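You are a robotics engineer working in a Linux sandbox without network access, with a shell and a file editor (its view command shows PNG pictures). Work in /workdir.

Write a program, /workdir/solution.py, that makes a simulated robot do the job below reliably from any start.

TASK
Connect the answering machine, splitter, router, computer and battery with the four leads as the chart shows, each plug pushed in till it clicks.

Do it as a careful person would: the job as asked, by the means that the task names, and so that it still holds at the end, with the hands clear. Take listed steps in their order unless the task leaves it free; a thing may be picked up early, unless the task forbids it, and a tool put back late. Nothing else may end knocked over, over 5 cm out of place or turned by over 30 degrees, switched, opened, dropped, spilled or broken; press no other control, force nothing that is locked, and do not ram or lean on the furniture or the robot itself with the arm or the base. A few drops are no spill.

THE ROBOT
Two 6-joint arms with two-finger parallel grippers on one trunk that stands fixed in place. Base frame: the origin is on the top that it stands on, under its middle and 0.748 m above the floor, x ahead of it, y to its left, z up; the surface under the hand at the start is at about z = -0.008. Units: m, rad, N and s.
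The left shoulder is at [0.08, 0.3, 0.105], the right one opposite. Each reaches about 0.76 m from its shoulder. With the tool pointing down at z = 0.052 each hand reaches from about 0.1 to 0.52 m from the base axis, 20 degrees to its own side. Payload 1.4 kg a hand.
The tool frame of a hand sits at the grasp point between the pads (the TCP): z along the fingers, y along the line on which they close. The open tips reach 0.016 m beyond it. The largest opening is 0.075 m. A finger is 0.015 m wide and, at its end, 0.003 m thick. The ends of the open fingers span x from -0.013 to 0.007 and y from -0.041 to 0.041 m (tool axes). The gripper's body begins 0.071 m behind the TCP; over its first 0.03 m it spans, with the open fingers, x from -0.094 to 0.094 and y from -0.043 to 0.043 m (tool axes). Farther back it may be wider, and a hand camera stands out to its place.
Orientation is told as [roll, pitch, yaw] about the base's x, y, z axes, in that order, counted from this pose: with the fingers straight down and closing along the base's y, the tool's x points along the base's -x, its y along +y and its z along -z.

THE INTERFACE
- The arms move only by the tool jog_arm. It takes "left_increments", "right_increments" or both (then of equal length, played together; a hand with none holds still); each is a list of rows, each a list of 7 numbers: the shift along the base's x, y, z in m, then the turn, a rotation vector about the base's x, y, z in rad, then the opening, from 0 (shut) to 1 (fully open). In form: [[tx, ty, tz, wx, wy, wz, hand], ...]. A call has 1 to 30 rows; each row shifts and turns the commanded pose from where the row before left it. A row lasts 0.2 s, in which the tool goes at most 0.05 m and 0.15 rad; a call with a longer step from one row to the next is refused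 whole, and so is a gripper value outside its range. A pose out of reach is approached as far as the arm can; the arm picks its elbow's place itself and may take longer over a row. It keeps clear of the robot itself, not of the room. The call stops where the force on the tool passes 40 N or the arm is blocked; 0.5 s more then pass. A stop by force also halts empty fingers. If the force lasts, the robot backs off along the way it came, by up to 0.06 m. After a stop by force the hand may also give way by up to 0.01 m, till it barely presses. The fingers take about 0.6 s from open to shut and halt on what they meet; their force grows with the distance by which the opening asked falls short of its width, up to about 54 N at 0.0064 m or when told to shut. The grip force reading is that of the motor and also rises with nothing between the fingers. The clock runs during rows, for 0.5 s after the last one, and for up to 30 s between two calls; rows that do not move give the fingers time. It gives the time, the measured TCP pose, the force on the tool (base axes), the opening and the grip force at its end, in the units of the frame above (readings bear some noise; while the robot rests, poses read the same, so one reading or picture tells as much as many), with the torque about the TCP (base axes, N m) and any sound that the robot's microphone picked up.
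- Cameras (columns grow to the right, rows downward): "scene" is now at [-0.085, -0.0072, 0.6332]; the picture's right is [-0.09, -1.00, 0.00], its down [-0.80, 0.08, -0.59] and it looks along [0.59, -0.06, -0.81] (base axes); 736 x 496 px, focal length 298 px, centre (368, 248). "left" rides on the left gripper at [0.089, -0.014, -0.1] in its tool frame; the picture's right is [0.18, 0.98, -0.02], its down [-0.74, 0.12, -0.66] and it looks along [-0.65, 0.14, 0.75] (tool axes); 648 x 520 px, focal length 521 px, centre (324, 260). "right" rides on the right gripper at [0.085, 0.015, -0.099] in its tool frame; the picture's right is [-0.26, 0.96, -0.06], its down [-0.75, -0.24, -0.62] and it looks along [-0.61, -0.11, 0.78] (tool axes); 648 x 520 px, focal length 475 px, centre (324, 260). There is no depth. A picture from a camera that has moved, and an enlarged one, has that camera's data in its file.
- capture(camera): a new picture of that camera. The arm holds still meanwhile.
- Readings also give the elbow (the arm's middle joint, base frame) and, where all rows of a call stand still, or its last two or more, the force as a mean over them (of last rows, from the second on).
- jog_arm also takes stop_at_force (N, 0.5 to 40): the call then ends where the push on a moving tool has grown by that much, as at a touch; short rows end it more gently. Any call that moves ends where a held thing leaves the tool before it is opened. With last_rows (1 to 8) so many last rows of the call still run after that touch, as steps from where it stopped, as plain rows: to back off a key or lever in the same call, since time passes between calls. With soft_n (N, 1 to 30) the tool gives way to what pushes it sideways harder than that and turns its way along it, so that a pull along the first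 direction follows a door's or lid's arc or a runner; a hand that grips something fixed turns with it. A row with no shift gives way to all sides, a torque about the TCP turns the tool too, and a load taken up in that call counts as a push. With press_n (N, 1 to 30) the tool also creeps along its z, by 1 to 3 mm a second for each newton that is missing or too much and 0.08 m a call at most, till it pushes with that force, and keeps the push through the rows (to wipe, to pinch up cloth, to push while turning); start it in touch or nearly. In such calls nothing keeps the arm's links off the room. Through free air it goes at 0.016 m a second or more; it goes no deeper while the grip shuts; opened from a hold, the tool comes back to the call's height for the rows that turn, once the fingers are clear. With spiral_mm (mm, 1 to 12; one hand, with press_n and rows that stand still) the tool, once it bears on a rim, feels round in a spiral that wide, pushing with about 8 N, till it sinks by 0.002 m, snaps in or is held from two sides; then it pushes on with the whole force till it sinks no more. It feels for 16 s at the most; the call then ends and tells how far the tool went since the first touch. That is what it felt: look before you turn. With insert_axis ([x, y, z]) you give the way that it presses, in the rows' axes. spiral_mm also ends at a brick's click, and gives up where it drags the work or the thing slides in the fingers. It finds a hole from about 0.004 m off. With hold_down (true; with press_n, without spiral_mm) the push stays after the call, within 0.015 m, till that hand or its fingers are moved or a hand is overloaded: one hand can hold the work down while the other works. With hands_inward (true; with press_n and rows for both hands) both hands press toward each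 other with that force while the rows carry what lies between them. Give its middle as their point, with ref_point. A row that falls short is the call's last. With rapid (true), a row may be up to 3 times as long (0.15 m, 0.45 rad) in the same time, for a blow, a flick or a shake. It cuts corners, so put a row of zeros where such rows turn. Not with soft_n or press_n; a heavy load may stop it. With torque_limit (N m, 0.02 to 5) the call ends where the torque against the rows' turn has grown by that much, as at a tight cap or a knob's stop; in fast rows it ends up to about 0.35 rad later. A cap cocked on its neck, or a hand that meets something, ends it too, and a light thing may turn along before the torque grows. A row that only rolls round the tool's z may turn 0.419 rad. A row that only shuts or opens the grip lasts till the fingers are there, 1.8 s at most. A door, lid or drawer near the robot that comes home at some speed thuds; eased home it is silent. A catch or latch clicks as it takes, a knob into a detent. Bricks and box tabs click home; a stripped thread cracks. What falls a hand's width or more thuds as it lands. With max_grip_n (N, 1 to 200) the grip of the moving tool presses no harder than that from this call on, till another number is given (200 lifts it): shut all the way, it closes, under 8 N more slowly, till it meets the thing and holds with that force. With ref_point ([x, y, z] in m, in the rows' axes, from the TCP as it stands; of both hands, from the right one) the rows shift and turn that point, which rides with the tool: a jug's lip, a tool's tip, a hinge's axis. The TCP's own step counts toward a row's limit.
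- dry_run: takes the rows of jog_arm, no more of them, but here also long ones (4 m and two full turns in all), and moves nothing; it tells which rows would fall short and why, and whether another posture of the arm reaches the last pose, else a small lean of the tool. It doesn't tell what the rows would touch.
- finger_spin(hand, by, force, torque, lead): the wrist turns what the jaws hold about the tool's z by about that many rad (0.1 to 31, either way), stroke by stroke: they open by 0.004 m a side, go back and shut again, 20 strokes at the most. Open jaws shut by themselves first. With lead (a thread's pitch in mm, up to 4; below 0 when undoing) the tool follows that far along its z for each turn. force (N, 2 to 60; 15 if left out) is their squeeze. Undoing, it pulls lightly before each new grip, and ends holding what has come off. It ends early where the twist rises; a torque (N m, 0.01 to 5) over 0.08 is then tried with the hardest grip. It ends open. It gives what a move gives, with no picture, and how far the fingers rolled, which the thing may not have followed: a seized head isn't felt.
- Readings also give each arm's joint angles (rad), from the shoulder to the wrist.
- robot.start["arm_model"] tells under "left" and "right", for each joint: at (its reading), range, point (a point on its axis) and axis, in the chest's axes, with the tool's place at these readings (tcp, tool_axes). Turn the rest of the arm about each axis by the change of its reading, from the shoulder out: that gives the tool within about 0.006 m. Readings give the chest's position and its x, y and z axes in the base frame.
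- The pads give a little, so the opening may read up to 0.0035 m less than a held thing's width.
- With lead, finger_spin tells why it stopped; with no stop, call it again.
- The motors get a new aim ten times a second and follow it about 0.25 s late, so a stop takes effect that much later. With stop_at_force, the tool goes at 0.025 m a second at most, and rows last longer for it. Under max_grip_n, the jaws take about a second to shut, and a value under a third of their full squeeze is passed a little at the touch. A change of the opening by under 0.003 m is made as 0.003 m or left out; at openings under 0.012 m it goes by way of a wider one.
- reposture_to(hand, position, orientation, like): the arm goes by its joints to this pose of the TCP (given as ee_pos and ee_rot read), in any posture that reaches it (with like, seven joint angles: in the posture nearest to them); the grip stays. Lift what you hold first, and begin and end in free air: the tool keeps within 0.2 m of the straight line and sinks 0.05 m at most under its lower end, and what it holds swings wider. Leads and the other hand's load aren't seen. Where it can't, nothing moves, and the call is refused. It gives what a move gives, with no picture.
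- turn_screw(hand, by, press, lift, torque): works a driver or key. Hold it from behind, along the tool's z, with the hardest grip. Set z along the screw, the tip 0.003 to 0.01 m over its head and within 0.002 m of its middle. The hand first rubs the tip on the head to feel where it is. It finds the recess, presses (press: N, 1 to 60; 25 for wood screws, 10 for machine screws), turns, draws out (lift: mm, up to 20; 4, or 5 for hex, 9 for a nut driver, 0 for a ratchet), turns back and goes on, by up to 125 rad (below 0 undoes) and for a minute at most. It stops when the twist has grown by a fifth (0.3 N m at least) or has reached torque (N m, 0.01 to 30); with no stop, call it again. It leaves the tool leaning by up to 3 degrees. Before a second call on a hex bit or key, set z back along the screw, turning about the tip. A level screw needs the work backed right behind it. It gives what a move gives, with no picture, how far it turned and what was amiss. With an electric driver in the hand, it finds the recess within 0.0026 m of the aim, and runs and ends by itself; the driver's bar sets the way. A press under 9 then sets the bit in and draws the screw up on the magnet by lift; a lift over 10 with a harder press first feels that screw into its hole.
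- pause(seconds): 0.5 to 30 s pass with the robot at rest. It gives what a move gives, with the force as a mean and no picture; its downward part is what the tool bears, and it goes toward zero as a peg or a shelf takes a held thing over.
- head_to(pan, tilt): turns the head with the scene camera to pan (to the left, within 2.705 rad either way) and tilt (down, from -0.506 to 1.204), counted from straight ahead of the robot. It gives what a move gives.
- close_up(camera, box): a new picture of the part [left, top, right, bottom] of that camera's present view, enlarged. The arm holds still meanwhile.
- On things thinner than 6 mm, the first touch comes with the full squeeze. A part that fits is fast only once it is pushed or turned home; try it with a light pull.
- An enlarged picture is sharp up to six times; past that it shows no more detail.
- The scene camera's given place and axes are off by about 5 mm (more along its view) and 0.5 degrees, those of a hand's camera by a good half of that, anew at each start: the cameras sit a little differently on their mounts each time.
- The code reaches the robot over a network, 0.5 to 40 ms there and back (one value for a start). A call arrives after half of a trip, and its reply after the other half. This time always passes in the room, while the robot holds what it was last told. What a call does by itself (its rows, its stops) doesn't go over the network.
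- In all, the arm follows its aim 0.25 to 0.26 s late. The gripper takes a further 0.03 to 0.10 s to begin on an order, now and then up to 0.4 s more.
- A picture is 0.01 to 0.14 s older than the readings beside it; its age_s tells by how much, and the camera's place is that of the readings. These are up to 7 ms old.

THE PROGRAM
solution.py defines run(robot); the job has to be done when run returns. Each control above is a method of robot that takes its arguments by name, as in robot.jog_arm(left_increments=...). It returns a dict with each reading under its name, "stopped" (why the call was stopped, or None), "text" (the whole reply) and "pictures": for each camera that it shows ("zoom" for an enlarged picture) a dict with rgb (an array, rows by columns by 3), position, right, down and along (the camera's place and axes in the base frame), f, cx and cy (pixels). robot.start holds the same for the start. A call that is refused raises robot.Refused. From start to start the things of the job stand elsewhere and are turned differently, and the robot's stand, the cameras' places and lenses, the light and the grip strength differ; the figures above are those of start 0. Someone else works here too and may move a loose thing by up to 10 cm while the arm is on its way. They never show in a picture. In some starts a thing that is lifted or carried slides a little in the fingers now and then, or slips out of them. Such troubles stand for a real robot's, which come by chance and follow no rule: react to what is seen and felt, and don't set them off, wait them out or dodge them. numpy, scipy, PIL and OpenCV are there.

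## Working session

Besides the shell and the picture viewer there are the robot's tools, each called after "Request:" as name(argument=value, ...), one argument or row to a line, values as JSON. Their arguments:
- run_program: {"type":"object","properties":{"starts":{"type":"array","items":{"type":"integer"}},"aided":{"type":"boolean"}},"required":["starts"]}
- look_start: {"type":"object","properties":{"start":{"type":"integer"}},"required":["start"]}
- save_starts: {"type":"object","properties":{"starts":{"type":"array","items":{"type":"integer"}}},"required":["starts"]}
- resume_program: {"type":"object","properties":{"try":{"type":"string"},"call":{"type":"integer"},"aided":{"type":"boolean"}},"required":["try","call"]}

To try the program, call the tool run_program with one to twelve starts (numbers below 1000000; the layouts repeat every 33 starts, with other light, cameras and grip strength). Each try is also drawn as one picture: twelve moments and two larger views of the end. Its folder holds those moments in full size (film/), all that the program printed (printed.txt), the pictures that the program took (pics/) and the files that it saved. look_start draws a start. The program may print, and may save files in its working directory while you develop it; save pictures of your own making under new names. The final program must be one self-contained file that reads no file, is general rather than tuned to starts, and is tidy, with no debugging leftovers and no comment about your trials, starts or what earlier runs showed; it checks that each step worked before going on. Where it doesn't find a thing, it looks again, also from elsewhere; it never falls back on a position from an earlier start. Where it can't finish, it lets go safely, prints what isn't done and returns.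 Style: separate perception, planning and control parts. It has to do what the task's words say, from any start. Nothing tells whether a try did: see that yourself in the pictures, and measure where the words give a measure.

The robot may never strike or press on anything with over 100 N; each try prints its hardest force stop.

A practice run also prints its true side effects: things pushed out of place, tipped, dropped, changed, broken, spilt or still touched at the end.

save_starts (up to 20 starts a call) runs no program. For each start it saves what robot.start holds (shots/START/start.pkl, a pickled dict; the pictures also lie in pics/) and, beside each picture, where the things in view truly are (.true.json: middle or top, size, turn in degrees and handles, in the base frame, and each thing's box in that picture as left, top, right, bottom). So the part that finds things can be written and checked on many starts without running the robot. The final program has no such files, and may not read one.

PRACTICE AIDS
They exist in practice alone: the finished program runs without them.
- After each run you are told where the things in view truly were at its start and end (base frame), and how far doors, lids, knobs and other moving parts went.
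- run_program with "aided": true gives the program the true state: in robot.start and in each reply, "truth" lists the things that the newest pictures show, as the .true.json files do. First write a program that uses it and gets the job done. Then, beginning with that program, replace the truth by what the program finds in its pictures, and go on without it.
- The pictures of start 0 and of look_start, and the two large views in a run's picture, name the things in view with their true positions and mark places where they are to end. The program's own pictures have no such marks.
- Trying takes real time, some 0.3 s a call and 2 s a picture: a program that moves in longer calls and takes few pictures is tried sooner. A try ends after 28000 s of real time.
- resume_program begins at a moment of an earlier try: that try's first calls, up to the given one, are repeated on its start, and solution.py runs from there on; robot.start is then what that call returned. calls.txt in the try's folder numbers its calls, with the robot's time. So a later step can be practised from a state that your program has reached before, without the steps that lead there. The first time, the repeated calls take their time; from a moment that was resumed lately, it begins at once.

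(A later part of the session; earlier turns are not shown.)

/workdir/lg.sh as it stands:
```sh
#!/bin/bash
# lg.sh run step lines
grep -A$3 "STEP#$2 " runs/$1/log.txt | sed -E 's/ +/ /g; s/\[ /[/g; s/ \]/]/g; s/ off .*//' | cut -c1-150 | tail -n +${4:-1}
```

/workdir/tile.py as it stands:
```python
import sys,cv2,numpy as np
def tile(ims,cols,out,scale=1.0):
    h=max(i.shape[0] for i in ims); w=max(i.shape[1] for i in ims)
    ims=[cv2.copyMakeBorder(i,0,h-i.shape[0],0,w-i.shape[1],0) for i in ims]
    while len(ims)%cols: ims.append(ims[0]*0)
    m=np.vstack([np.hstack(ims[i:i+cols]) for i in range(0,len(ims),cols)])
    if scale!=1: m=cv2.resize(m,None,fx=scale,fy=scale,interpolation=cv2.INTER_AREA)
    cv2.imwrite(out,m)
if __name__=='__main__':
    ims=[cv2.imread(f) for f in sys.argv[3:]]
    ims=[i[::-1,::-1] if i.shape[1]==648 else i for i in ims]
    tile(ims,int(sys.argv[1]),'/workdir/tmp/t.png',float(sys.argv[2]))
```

View /workdir/runs/021_start28/film.png

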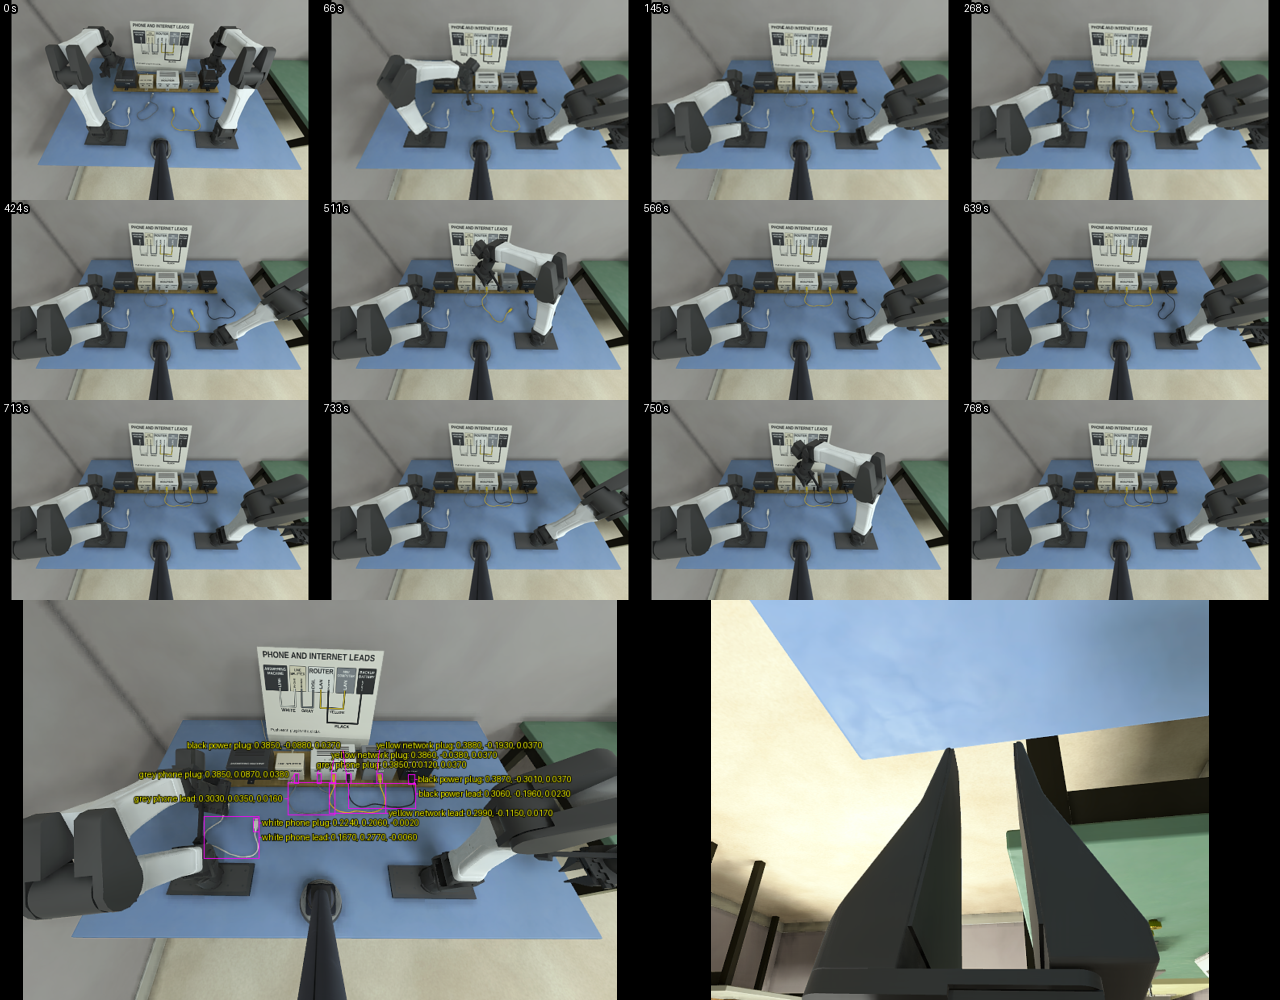

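```bash
cd /workdir && grep -A24 "STEP#136 " runs/021_start28/log.txt | sed -E 's/ +/ /g' | cut -c1-520; cat dev.py | head -70
```

```text
STEP#136 cpu 16 ('left', 'white', 'LINE', '[-109.1 338.8 6.1] [ 1.3 -0.3 -10.6]', 'grip', [0.42, 0.0])
 #137 141.9 l d[ 127. -222.6 -70.2] [-131.9 343.1 64.5] [ -0.3 -17.2 -10.8] F [1.8 1.1 1.3] op 20.8 
 #138 142.6 l d[0. 0. 0.] [-131.9 343.2 64.5] [ -0.3 -17.2 -10.7] F [-0.3 0. 0.3] op 20.8 
 fit#139 panel sup 0.92 n 210 off [-1.6 -0.6 -0.3 -0.1 -1.5 -0.4]
 fit#140 plug sup 0.87 n 266 off [ 0.1 -0.3 0.3 -0. 0.1 0.1]
 #141 144.8 l d[ -4.9 -0. -32.3] [-135. 344.2 38.4] [ 0. -21.8 -10.6] F [ 0.8 -0.4 1. ] op 20.8 {'left hand out of reach, approached as far as the arm can': "row 6 (row 6: the arm would meet the robot's body; short by 0.006 m and 0.017 rad)"}
 #142 145.5 l d[-0.5 -1. -3.7] [-135. 344.1 38.5] [ 0.2 -21.9 -10.6] F [ 0.4 -0.6 0.5] op 20.8 {'left hand out of reach, approached as far as the arm can': "row 1 (row 1: the arm would meet the robot's body; short by 0.004 m and 0.017 rad)"}
 #143 146.2 l d[0.6 1.1 4.2] [-135.5 344. 40.9] [ -0.1 -20.8 -10.5] F [-0.4 -0.5 -0.3] op 20.8 
 fit#144 plug sup 0.80 n 332 off [-1.1 0.6 -0.1 0.1 0.2 0.2]
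 #145 147.9 l d[ -1. -0.3 -23.7] [-136.3 343.4 19.1] [ 0.3 -24. -10.4] F [0.6 0.2 1.5] op 20.8 
 #146 148.9 l d[-0.7 0.3 -0.8] [-137.4 344.1 18.3] [ 0.2 -23.8 -10.4] F [ 0.8 -0.4 0.3] op 20.8 
 hold0 [ 0.4 -0.1 -0.2] [-0.1 0.5 0.2] plug [-110.5 339.1 6.5] [ 0.1 0.8 -10.1]
 #147 150.0 l d[0. 0. 0.] [-137.5 343.7 18.5] [ 0.1 -23.8 -10. ] F [-0.1 0.1 -0.1] op 12.0 
 #148 150.9 l d[-0.4 -0.1 25.1] [-138.8 343.4 23.6] [ 0.1 -23.5 -10. ] F [-0.7 0.2 -1.3] op 12.0 {'left hand out of reach, approached as far as the arm can': "row 2 (row 2: the arm would meet the robot's body; short by 0.008 m and 0.0 rad)"}
 fit#149 plug sup 0.77 n 223 off [-0.1 0.1 -0.6 0.3 0. -0.1]
 hold [ 0.3 0. -0.9] [ 0.3 0.5 -0.1] at [-100.4 82.8 -35. ] [ 0.4 1.1 -10.1]
 dry left hand would fall short: row 1 (row 1: the arm would meet the robot's body; short by 0.057 m and 0.0 rad; another posture of th
 dry left hand would fall short: row 1, 2 (row 1: the arm would meet the robot's body; short by 0.057 m and 0.0 rad; another posture of
 dry left hand would fall short: row 1 (row 1: the arm would meet the robot's body; short by 0.057 m and 0.0 rad; another posture of th
 dry left hand would fall short: row 1, 2 (row 1: the arm would meet the robot's body; short by 0.057 m and 0.0 rad; another posture of
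 dry left hand would fall short: row 1, 2 (row 1: the arm would meet the robot's body; short by 0.057 m and 0.0 rad; another posture of
 dry left hand would fall short: row 1, 2 (row 1: the arm would meet the robot's body; short by 0.057 m and 0.0 rad; another posture of
 dry left hand would fall short: row 1, 2 (row 1: the arm would meet the robot's body; short by 0.057 m and 0.0 rad; another posture of
 dry left hand would fall short: row 1, 2 (row 1: the arm would meet the robot's body; short by 0.057 m and 0.0 rad; another posture of
 dry left hand would fall short: row 1, 2 (row 1: the arm would meet the robot's body; short by 0.057 m and 0.0 rad; another posture of
import pickle, cv2, numpy as np, time
class Rec:
    def __init__(s,robot):
        s._r=robot; s.start=robot.start; s.Refused=robot.Refused; s._f=open('rec.pkl','wb'); s._put('start',{},robot.start); s.n=0
    def _put(s,name,kw,r):
        r=dict(r); r['pictures']={k:{**v,'rgb':cv2.imencode('.png',v['rgb'])[1]} for k,v in r.get('pictures',{}).items()}
        pickle.dump((name,kw,r),s._f); s._f.flush()
    def __getattr__(s,name):
        def f(**kw):
            s.n+=1
            try: r=getattr(s._r,name)(**kw)
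            except s.Refused as e:
                s._put(name,kw,{'refused':str(e)}); raise
            s._put(name,kw,r); return r
        return f
def load(path,dec=True):
    out=[]
    with open(path+'/rec.pkl','rb') as f:
        while True:
            try: e=pickle.load(f)
            except EOFError: break
            if dec:
                for v in e[2]['pictures'].values(): v['rgb']=cv2.imdecode(v['rgb'],1)
            out.append(e)
    return out
class Replay:
    """plays recorded replies back, whatever is asked"""
    class Refused(Exception): pass
    def __init__(s,path,stop=None):
        s.R=load(path,dec=False); s.n=0; s.start=s._get(0); s.stop=stop or len(s.R)-1
    def _get(s,n):
        r=dict(s.R[n][2]); r['pictures']={k:{**v,'rgb':cv2.imdecode(v['rgb'],1)} for k,v in r['pictures'].items()}
        return r
    def __getattr__(s,name):
        def f(**kw):
            s.n+=1
            if s.n>s.stop: raise SystemExit('end')
            if s.R[s.n][0]!=name: raise SystemExit(f'diverged at {s.n}: {name} vs {s.R[s.n][0]}')
            if 'refused' in s.R[s.n][2]: raise s.Refused(s.R[s.n][2]['refused'])
            return s._get(s.n)
        return f
def surveys(run):
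    import sol,re
    R=load(run,dec=False)
    def V(n):
        p=dict(list(R[n][2]['pictures'].values())[0]); p['rgb']=cv2.imdecode(p['rgb'],1); return sol.View.of(p)
    clicks=[]; 
    for l in open(run+'/log.txt'):
        if l.startswith('STEP') and 'None' not in l: cur=re.findall(r"'(\w+)'",l)[1:3]
        if 'snap' in l: clicks.append((int(l.split()[0][1:]),float(re.findall(r'\[([^]]*)\]',l)[1].split()[1])/1000))
    head=None
    for n,e in enumerate(R):
        if e[0]=='capture' and e[1]['camera']=='scene' and n+1<len(R) and R[n+1][0]=='close_up':
            m=n+1
            while m<len(R) and R[m][0]=='close_up': m+=1
            vs=[V(k) for k in range(n,m)]
            head=sol.find_head(vs[0],sol.inverse(sol.guess_panel(vs[0]))@vs[0].stated if head is None else head)
            yield m-1,vs,head,{min(sol.SOCKETS,key=lambda s:abs(s.y-y)) for k,y in clicks if k<n}
```

```bash
cd /workdir && ./lg.sh 020_start24 332 16; ./lg.sh 020_start24 406 16;  ./lg.sh 018_start6 376 34; cat pic.py
```

```text
STEP#332 cpu 31 ('right', 'yellow', 'LAN', '[-105.3 -174.8 6.1] [-0.7 -0. 5.]', 'grip', [0.5, 0.0])
 #333 322.6 r d[131.1 397.9 -69.1] [-129.4 -176.8 63.6] [0.2 -17.3 5.] F [0.3 -0.8 0.6] op 21.0 
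 #334 323.3 r d[0. 0. 0.] [-129.4 -176.8 63.7] [0.2 -17.3 5.] F [-0.6 0.1 0.5] op 21.0 
 fit#335 panel sup 0.88 n 459
 fit#336 plug sup 0.75 n 254
 fit#336 plug sup 0.76 n 252
 fit#336 plug sup 0.76 n 252
 fit#336 plug sup 0.76 n 252
 #337 326.9 r d[-0.3 -0. -29.] [-131.7 -177.5 34.4] [-0.1 -27.5 5.1] F [1.1 0.2 -0.6] op 21.0 
 #338 327.8 r d[0.7 0.2 1.3] [-131.5 -177.8 34.4] [-0.1 -27.5 5.1] F [0.3 0.6 0.4] op 21.0 
 #339 328.7 r d[0.5 0.4 1.3] [-131.8 -177.5 35.4] [-0.3 -27.7 4.8] F [0.7 -0.8 -0.9] op 21.0 
 fit#340 plug sup 0.83 n 318
 #341 330.2 r d[0.7 0.5 -15.7] [-127.1 -174.2 26.3] [0.7 -29.1 4.3] F [0.4 -0.8 3.1] op 21.0 
 #342 331.3 r d[2.9 2.5 4.8] [-126.5 -174.5 27.1] [0.8 -29.5 4.3] F [-0.7 -0.4 1.] op 21.0 
 hold0 [-5.5 -2.5 -7.9] [-0.5 1.6 0.1] plug [-106.9 -175.2 8.1] [0.1 0.7 4.8]
Trying again, as the fingers did not get down around the yellow plug.
 #343 335.7 r d[-135.9 -402.3 103.5] [-302.3 -574.4 129.9] [-0.2 -17.1 -72.3] F [0.7 0.3 -1.2] op 21.0 
STEP#406 cpu 40 ('right', 'yellow', 'LAN', '[-101.8 -159.4 6.2] [0.5 -0.5 -22.2]', 'grip', [0.5, 0.0])
 #407 399.3 r d[134. 425.4 -65.7] [-124.8 -149.5 64.1] [0.4 -17.2 -22.1] F [-1.4 -2.6 -1.6] op 21.0 
 #408 400.1 r d[0. 0. 0.] [-124.7 -149.7 63.9] [0.4 -17.2 -22.1] F [-0.9 -0.4 -0.8] op 21.0 
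 fit#409 panel sup 0.91 n 255
 fit#410 plug sup 0.80 n 252
 #411 402.1 r d[-0.3 -0.6 -28.6] [-125.2 -150.9 34.7] [-1. -27.3 -22.2] F [0.4 -0.2 0.3] op 21.0 
 #412 403.1 r d[-0.2 0.7 1.1] [-125.8 -149.7 35.1] [-0.8 -27.7 -22.2] F [-0.9 -0.5 1.8] op 21.0 
 fit#413 plug sup 0.70 n 316
 #414 404.5 r d[0.3 -0.1 -15.3] [-123.5 -147.2 26.5] [0.5 -28.5 -22.8] F [0.1 -0.3 3.1] op 21.0 
 #415 405.7 r d[1.5 2.2 4.9] [-122.5 -146.3 27.2] [0.7 -29. -22.9] F [0.7 -0.4 1.5] op 21.0 
 hold0 [-1.8 -5.1 -7.8] [-1.1 1. -0.2] plug [-103.1 -159.5 8.2] [-0.5 0.6 -22.7]
Trying again, as the fingers did not get down around the yellow plug.
 #416 410.0 r d[-136.3 -429.1 101.8] [-304.2 -574.5 128.] [-0.2 -16.9 -72.1] F [0.2 -1.9 1.] op 21.0 
 fit#417 panel sup 0.71 n 946
 seen#421 y:1.34:-0.74
STEP#422 cpu 41 ('right', 'yellow', 'LAN', '[-101.6 -159.1 6.1] [0.4 -0.3 -21.6]', 'grip', [0.42, 0.0])
 #423 415.6 r d[133.5 426.1 -63.6] [-125.1 -149.8 64.7] [0.4 -17.4 -21.9] F [-1. -1. 0.5] op 21.0 
STEP#376 cpu 34 ('left', 'white', 'PHONE', '[-31.5 235. 5.8] [-14.5 1.3 48.4]', 'grip', [0.5, 0.0])
 #377 348.2 l d[101.8 -350. -68.2] [-47.8 217.2 65.2] [-0.6 -17.1 49.] F [1.2 -0.9 1.] op 21.0 
 #378 349.0 l d[0. 0. 0.] [-48.3 216.8 65.3] [-0.6 -17.1 48.9] F [-0.5 0.4 0.4] op 21.0 
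 fit#379 panel sup 0.93 n 369
 fit#380 plug sup 0.67 n 226
 fit#380 plug sup 0.88 n 252
 fit#380 plug sup 0.88 n 250
 fit#380 plug sup 0.88 n 250
 #381 353.0 l d[-6. 2.9 -25.6] [-52.2 219.7 38.7] [-24.5 -16.1 55.9] F [-0.5 -1.2 1.4] op 21.0 
 #382 353.9 l d[-0.9 0.6 0.3] [-52.6 219.9 38.9] [-24.3 -16.1 55.7] F [-1.6 0.3 1.5] op 21.0 
 fit#383 plug sup 0.89 n 292
 #384 355.4 l d[-0.8 2.2 -15.4] [-49.3 218.8 32.5] [-26.1 -16.2 56.6] F [-4.1 2.1 5.9] op 20.9 
 #385 356.5 l d[3.2 -2.3 6.9] [-49.5 218.6 33.4] [-26.1 -16.2 56.6] F [-2.5 0.5 3.7] op 21.0 
 hold0 [1.5 9.5 -6.6] [-3.5 0.2 0.5] plug [-34.1 234.8 9.] [-28.8 10.1 44.6]
Trying again, as the fingers did not get down around the white plug.
 #386 360.9 l d[-100.6 348.1 94.6] [-121.1 572.3 124.3] [1. -17.2 35.4] F [-0.3 -0.8 -0.3] op 21.0 
 fit#387 panel sup 0.76 n 972
 seen#392 w:1.38:-0.14
STEP#393 cpu 38 ('left', 'white', 'PHONE', '[-31.7 231.5 6.1] [-10.6 0.4 47.6]', 'grip', [0.42, 0.0])
 #394 366.1 l d[102.9 -355.4 -60.7] [-50.1 212. 65.1] [-0.2 -16.9 47.6] F [-0.6 1.4 1.2] op 21.0 
 #395 366.8 l d[0. 0. 0.] [-50.1 212.1 65.3] [-0.2 -16.9 47.6] F [-0.8 0. 0.2] op 21.0 
 fit#396 panel sup 0.94 n 414
 fit#397 plug sup 0.65 n 251
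 fit#397 plug sup 0.89 n 252
 fit#397 plug sup 0.89 n 250
 #398 370.8 l d[-5.8 2. -25.7] [-56.2 216.2 35.6] [-23.6 -15.3 54.1] F [0.4 -0.4 0.7] op 21.0 
 #399 371.7 l d[0.6 -0.8 2.7] [-55.6 215.2 37.9] [-24. -14.5 53.7] F [-2.5 1. -1.] op 21.0 
 fit#400 plug sup 0.88 n 298
 #401 373.2 l d[0.5 1.7 -14.3] [-52.2 214.5 30.2] [-25.7 -14.7 54.5] F [-0.7 0.1 2.3] op 21.0 
 #402 374.3 l d[2.3 -1.5 5.] [-52.2 214.1 30.4] [-25.6 -14.5 54.3] F [-0.9 -0.3 2.] op 21.0 
 hold0 [0.9 6.8 -4.3] [-8.5 -0.4 0.4] plug [-33.6 231.5 9.9] [-33.3 7.1 44.5]
Trying again, as the fingers did not get down around the white plug.
 #403 378.7 l d[-98.3 352.6 97.5] [-119. 572. 128.2] [0.1 -17.5 35.9] F [-0.7 -0.3 -1.7] op 21.0 
 fit#404 panel sup 0.77 n 972
 seen#409 w:1.32:-0.17
"""pic.py cols scale run:n run:n ... raw pictures of calls"""
import sys,dev,cv2,numpy as np,glob
from tile import tile
ims=[];cache={}
for a in sys.argv[3:]:
    if ':' in a: run,a=a.split(':')
    if a[0]=='d':
        a,*c=a[1:].split('@'); im=cv2.imread(glob.glob(f'runs/{run}/dbg/{int(a):04d}_*')[-1])
        if c:
            x,y,r=map(float,c[0].split(',')); im=cv2.getRectSubPix(im,(int(2*r/.7),int(2*r/.7)),((600-y)/.7,(70-x)/.7)); im=cv2.resize(im,(520,520),interpolation=cv2.INTER_CUBIC)
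        ims.append(im); continue
    if run not in cache: cache={run:dev.load('runs/'+run,dec=False)}
    p=list(cache[run][int(a)][2]['pictures'].values())[0]; im=cv2.imdecode(p['rgb'],1)[:,:,::-1]
    if cache[run][int(a)][1]['camera']!='scene': im=im[::-1,::-1]
    ims.append(im.copy())
tile(ims,int(sys.argv[1]),'tmp/t.png',float(sys.argv[2]))
```

```bash
cd /workdir && python3 pic.py 3 0.7 020_start24:335 340 d331@-105,-175,80 409 413 d405@-105,-160,80 018_start6:379 383 d375@-35,235,80
```

```text
(no output)
```

View /workdir/tmp/t.png

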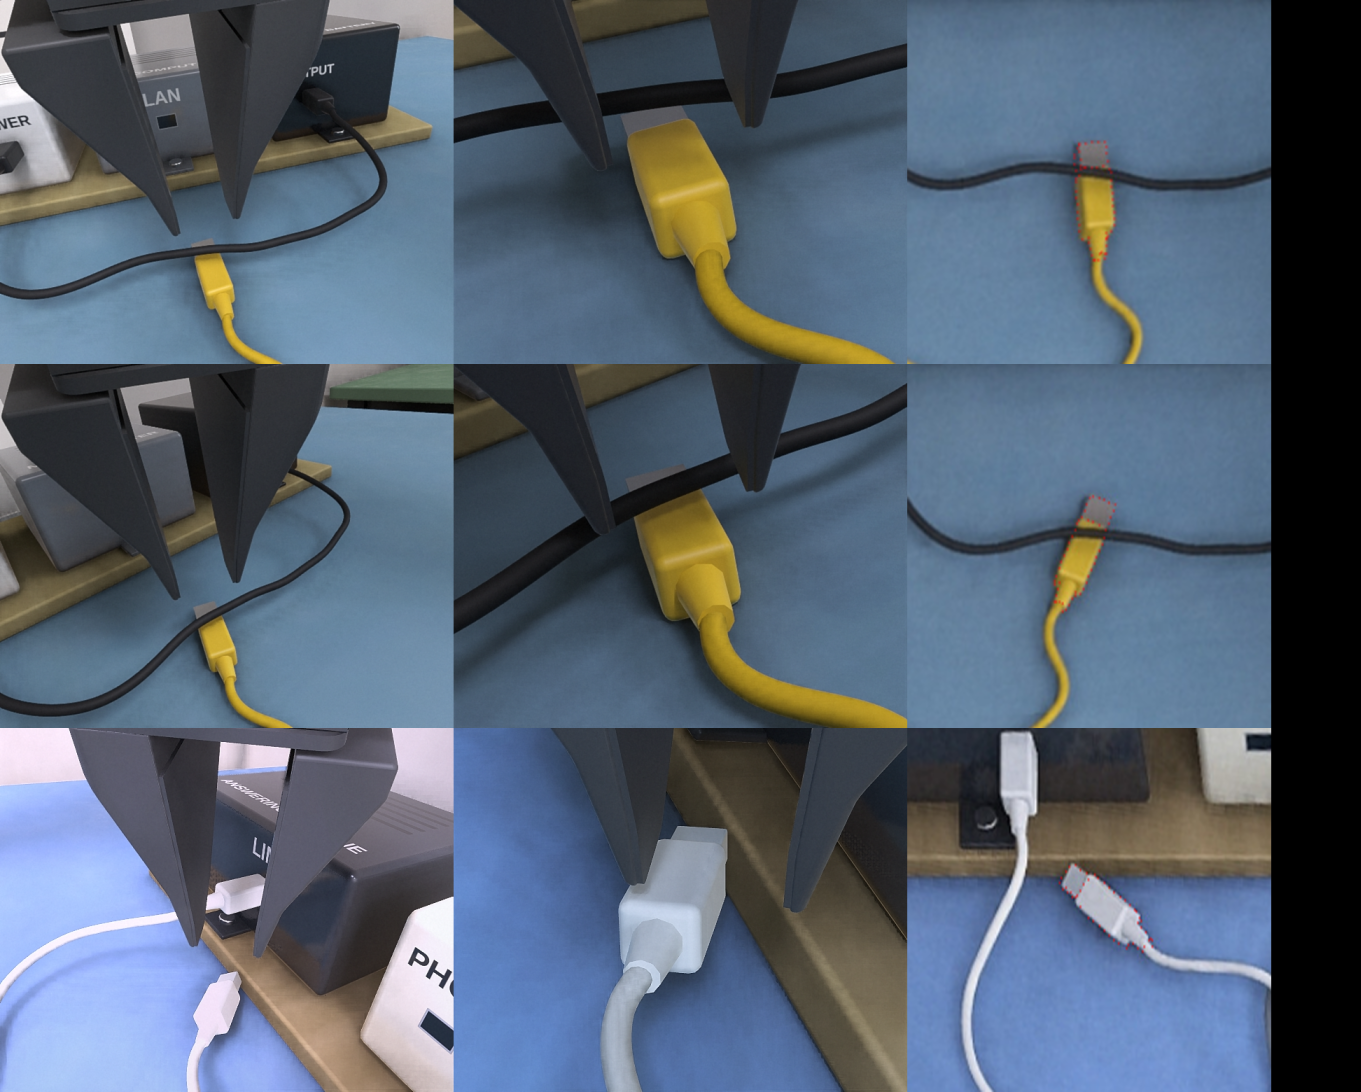

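```bash
cd /workdir && python3 summ.py runs/020_start24 runs/022_start32 runs/018_start6; ls runs/022_start32/dbg | grep top | tr '\n' ' '; ls runs/020_start24/dbg | grep top | tr '\n' ' '; ./lg.sh 022_start32 475 60
```

```text
== runs/020_start24
 S 
#14 l w PHONE -138,185,-62: L 4 @12 10 OK S 
#79 l w LINE -65,361,26: L 4 @16 10 OK S 
#122 r b OUTPUT -111,-340,8: L 2 @16 7 OK S 
#194 l g MODEM -102,111,18: L 6 @10 11 OK S 
#238 r b POWER -97,-270,-44: L 4 @13 9 OK S 
#285 l g DSL -65,-6,12: L 6 @12 10 OK S 
#332 r y LAN -105,-175,5: <fingers did not get down around the yellow plug.> S 
#349 l y LAN -49,44,40: L 3 @21 10 OK S p46
#406 r y LAN -102,-159,-22: <fingers did not get down around the yellow plug.> S 
#422 r y LAN -102,-159,-22 g0.42,0.0: L 3 @19 10 OK S 
#468 None <All four leads are plugged in.> 
== runs/022_start32
 S 
#16 l w LINE -110,281,-35: L 5 @13 9 OK S 
#77 l w PHONE -55,177,2: L 4 @16 10 OK S 
#118 r y LAN -85,67,-18: L 5 @14 10 OK S 
#187 r y LAN -64,-64,-4: L 4 @16 10 OK S 
#243 l g MODEM -93,-43,-32: L 6 @9 11 OK S S S S S 
#314 r b OUTPUT -82,-465,22: L 3 @13 8 OK S S S S S 
#390 r b POWER -117,-270,-28: L 3 @12 8 OK S S S S S 
#475 l g DSL -125,-103,-63: LAY -60,38,0 <grey plug is held back before DSL.> S 
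#529 l g DSL -159,-20,-55: L 5 @11 9 OK S 
#564 None <All four leads are plugged in.> 
== runs/018_start6
 S 
#16 r y LAN -76,-95,-14: L 6 @8 9 OK S 
#73 r y LAN -132,-93,-20: L 4 @20 10 OK S 
#116 r b OUTPUT -144,-288,28: L 3 @14 8 OK S 
#166 r b POWER -99,-234,-19: L 4 @12 9 OK S 
#223 l g MODEM -95,179,-50: L 6 @12 11 OK S 
#291 r g DSL -109,128,24: L 6 @13 10 OK S 
#332 l w LINE -94,381,67: L 5 @13 10 OK S 
#376 l w PHONE -32,235,48: <fingers did not get down around the white plug.> S 
#393 l w PHONE -32,232,48 g0.42,0.0: <fingers did not get down around the white plug.> S 
#410 r w PHONE -31,229,47: L 5 @14 10 OK S 
#451 None <All four leads are plugged in.> 
0015_top.jpg 0076_top.jpg 0117_top.jpg 0186_top.jpg 0242_top.jpg 0280_top.jpg 0287_top.jpg 0295_top.jpg 0303_top.jpg 0311_top.jpg 0356_top.jpg 0363_top.jpg 0371_top.jpg 0379_top.jpg 0387_top.jpg 0441_top.jpg 0448_top.jpg 0456_top.jpg 0464_top.jpg 0472_top.jpg 0527_top.jpg 0564_top.jpg 0013_top.jpg 0078_top.jpg 0121_top.jpg 0193_top.jpg 0237_top.jpg 0284_top.jpg 0331_top.jpg 0348_top.jpg 0405_top.jpg 0421_top.jpg 0468_top.jpg STEP#475 cpu 55 ('left', 'grey', 'DSL', '[-125. -103.2 6.1] [2.6 -0.1 -63.2]', 'grip', [0.5, 0.0])
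 #476 505.5 l d[213.4 -616.8 -48.8] [-136.5 -78.4 79.9] [-0.4 -17. -62.6] F [-2.9 5.4 -2.1] op 20.7 
 #477 506.3 l d[0.1 -0.1 -17.5] [-136.4 -80.2 64.8] [-0.2 -17.2 -62.8] F [-0.9 -0.4 -0.2] op 20.7 
 #478 507.0 l d[0. 0. 0.] [-136.6 -80.3 63.8] [-0.2 -17.2 -62.8] F [0.3 -0.4 0.2] op 20.7 
 fit#479 panel sup 0.85 n 380
 fit#480 plug sup 0.71 n 252
 #481 511.4 l d[1.5 -1.5 -30.4] [-136.8 -80.2 31.2] [-0.2 -28.1 -63.3] F [0. -1.2 -0.2] op 20.7 
 #482 512.4 l d[0.5 -0.5 3.1] [-136.4 -80.7 33.8] [-0.4 -28.8 -63.7] F [1.1 -1.1 -0.4] op 20.7 
 #483 513.3 l d[0.1 0. 1.2] [-136. -80.5 37.3] [-0.3 -28.9 -63.3] F [1.8 -1.4 -0.4] op 20.7 
 #484 514.3 l d[-0.2 -0.2 -1.6] [-136.4 -81.5 37.] [-0.3 -29.1 -63.3] F [-0.2 -0.6 0.5] op 20.7 
 #485 515.2 l d[0.1 0.6 -1.3] [-136.1 -81.2 36.3] [-0.4 -29.2 -63.4] F [0.2 -0.2 0.6] op 20.7 
 fit#486 plug sup 0.66 n 316
 #487 516.8 l d[0.4 1. -17.2] [-135. -82.2 21.] [-0.5 -29. -63.2] F [-1. 0. 0.6] op 20.7 
 #488 517.7 l d[-0.6 1.7 -1.4] [-135.7 -79.2 17.3] [-0.5 -28.7 -63.1] F [0.8 -1. 2.] op 20.7 
 #489 518.6 l d[0.1 -0.6 1.5] [-135.7 -79.2 17.5] [-0.5 -28.7 -63.1] F [0.2 -1. 0.6] op 20.7 
 #490 519.6 l d[0.1 -0.6 1.4] [-135.8 -79.8 17.8] [-0.6 -28.9 -62.7] F [0.4 -0.9 0.2] op 20.7 
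 #491 520.5 l d[0.1 -0.1 1.1] [-136.4 -79.1 17.8] [-0.6 -28.7 -62.9] F [-0.2 -0.5 -0.3] op 20.7 
 #492 521.4 l d[0.7 -0.7 1.1] [-135.7 -79.8 19.8] [-0.6 -28.6 -63.2] F [-2.7 3.7 -0.3] op 20.7 
 hold0 [0.3 0. -0.6] [0.1 -0.2 0.2] plug [-124.7 -102.1 7.7] [-0.5 -0.2 -63.3]
 #493 522.6 l d[0. 0. 0.] [-135.7 -80.6 20.7] [-0.5 -28.7 -63.3] F [-0.6 0.3 0.3] op 11.7 
 #494 523.7 l d[-0.2 0.3 25.1] [-136.1 -78.4 42.2] [-0.6 -28.1 -63.4] F [-1.8 1.2 -1.2] op 11.7 
 fit#495 plug sup 0.76 n 236
 hold [0.7 0.2 -1.8] [0.4 -0.5 0.2] at [-113.1 -138.9 -17.3] [-0.2 0. -63.5]
 #497 528.8 l d[77.9 121.4 18.1] [-48.9 10.4 71.2] [-7.2 -29. 1.8] F [1. -4.8 0.] op 11.7 
 #498 529.5 l d[0. 0. 0.] [-48.9 10.4 71.2] [-7.2 -29. 1.8] F [-0.3 -3.6 0.1] op 11.7 
 fit#499 panel sup 0.74 n 944
 fit#500 plug sup 0.61 n 232
 hold [0.9 0.2 -1.9] [0.1 -0.5 -0.1] at [-13. -32.2 12.7] [-6.5 -0.8 -2.1]
 #501 532.2 l d[7.7 30.2 -10.6] [-40.6 17.6 60.9] [-4.7 -28.6 1.] F [-0.8 -7.2 0.6] op 11.7 
 #502 534.0 l d[0.8 -17.9 0.3] [-40.1 15.1 59.1] [-5.2 -28.8 1.1] F [-1.1 -4.4 0.4] op 11.7 
 fit#503 panel sup 0.74 n 816
 fit#504 plug sup 0.58 n 232
 hold [1.1 0.1 -2.] [0.3 -0.5 -0.2] at [-2.8 -25.3 0.1] [-4.6 -0.9 -1.8]
 #505 536.1 l d[-1.9 23.5 1.7] [-40.4 18.4 61.2] [-4.5 -28.5 1.2] F [-1.1 -7.4 -0.3] op 11.7 
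 #506 537.4 l d[1.1 -15.7 0.4] [-39.4 16. 61.6] [-5.3 -28.6 1.6] F [0.7 -7.3 0.8] op 11.7 
 fit#507 panel sup 0.74 n 851
 fit#508 plug sup 0.59 n 235
 hold [1. 0.1 -1.9] [0.2 -0.5 -0.3] at [-2.7 -24.4 2.4] [-4.6 -0.5 -1.2]
 #509 539.5 l d[-2. 22.7 -0.8] [-39.7 18.8 60.9] [-4.7 -28.6 1.3] F [-1.3 -8.4 -1.] op 11.7 
 #510 540.9 l d[1.5 -15.5 0.1] [-39.7 17.5 60.2] [-5. -28.5 1.] F [-3.2 -5.9 -0.1] op 11.7 
 fit#511 panel sup 0.72 n 852
 fit#512 plug sup 0.58 n 232
 hold [0.9 0.1 -1.9] [0.2 -0.5 -0.2] at [-2.3 -23.6 1.4] [-4.6 -0.6 -1.7]
 #513 543.0 l d[-2.4 21.8 0.3] [-38.9 19.3 61.7] [-4.8 -28.5 1.8] F [-1. -9.3 0.2] op 11.7 
 #514 544.3 l d[2.1 -15.1 0.7] [-38.8 17.8 61.8] [-5.1 -28.6 1.9] F [-1.8 -7.3 -0.7] op 11.7 
LAY [-60. 38. 7.] [0.2 0. 0.]
 #516 548.1 l d[-47. 17.5 -32.4] [-71.1 23.2 40.3] [-4.9 -30.4 4.1] F [0.7 -7.5 1.8] op 11.7 
 #517 549.8 l d[-15.3 13.7 -18.8] [-75.9 27.2 24.5] [-2.9 -31.5 2.3] F [1.3 -8. 4.3] op 11.7 
 #518 551.4 l d[8.7 -8.7 2.8] [-74.9 27.1 23.5] [-2.8 -32.3 2.6] F [0.4 -8.8 2.8] op 11.7 
 #519 552.5 l d[0. 0. 0.] [-83.2 51.3 17.2] [3.7 -30.5 0.] F [-2.3 -4.8 4.7] op 21.3 
 #520 553.6 l d[-12.4 -2. 21.5] [-94.5 59.4 29.8] [6. -30.1 -0.6] F [1.4 -4.1 -0.1] op 21.3 
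Trying again, as the grey plug is held back before DSL.
 #521 558.8 l d[-248.8 472.8 98.8] [-326.1 603.5 126.6] [8.2 -15. 84.3] F [0.3 -4.3 -3.3] op 20.7 
 fit#522 panel sup 0.73 n 843
 seen#527 g:1.37:-0.73
 #528 562.7 l d[13. -32.2 2.6] [-315.5 571.5 129.7] [0.2 -17. 88.1] F [0.8 0.6 0.8] op 20.7 
STEP#529 cpu 63 ('left', 'grey', 'DSL', '[-158.7 -20.2 6.2] [5. -0.7 -55.3]', 'grip', [0.5, 0.0])
 #530 569.4 l d[173.9 -538.2 -66.3] [-172.6 -1.3 64.4] [-0.4 -17.7 -55.3] F [0.4 0.5 0.7] op 20.7 
 #531 570.1 l d[0. 0. 0.] [-172.5 -1.2 64.6] [-0.5 -17.7 -55.2] F [1.4 0.8 1.1] op 20.7 
 fit#532 panel sup 0.79 n 318
 fit#533 plug sup 0.84 n 256
```

```bash
cd /workdir && python3 pic.py 3 0.8 022_start32:d15@-110,-50,220 d242@-110,-50,220 d472@-110,-50,220 499 d527@-110,-50,220 d564@-110,-50,220 020_start24:d13@-110,-100,260 d193@-110,-100,260 d468@-110,-100,260
```

```text
(no output)
```

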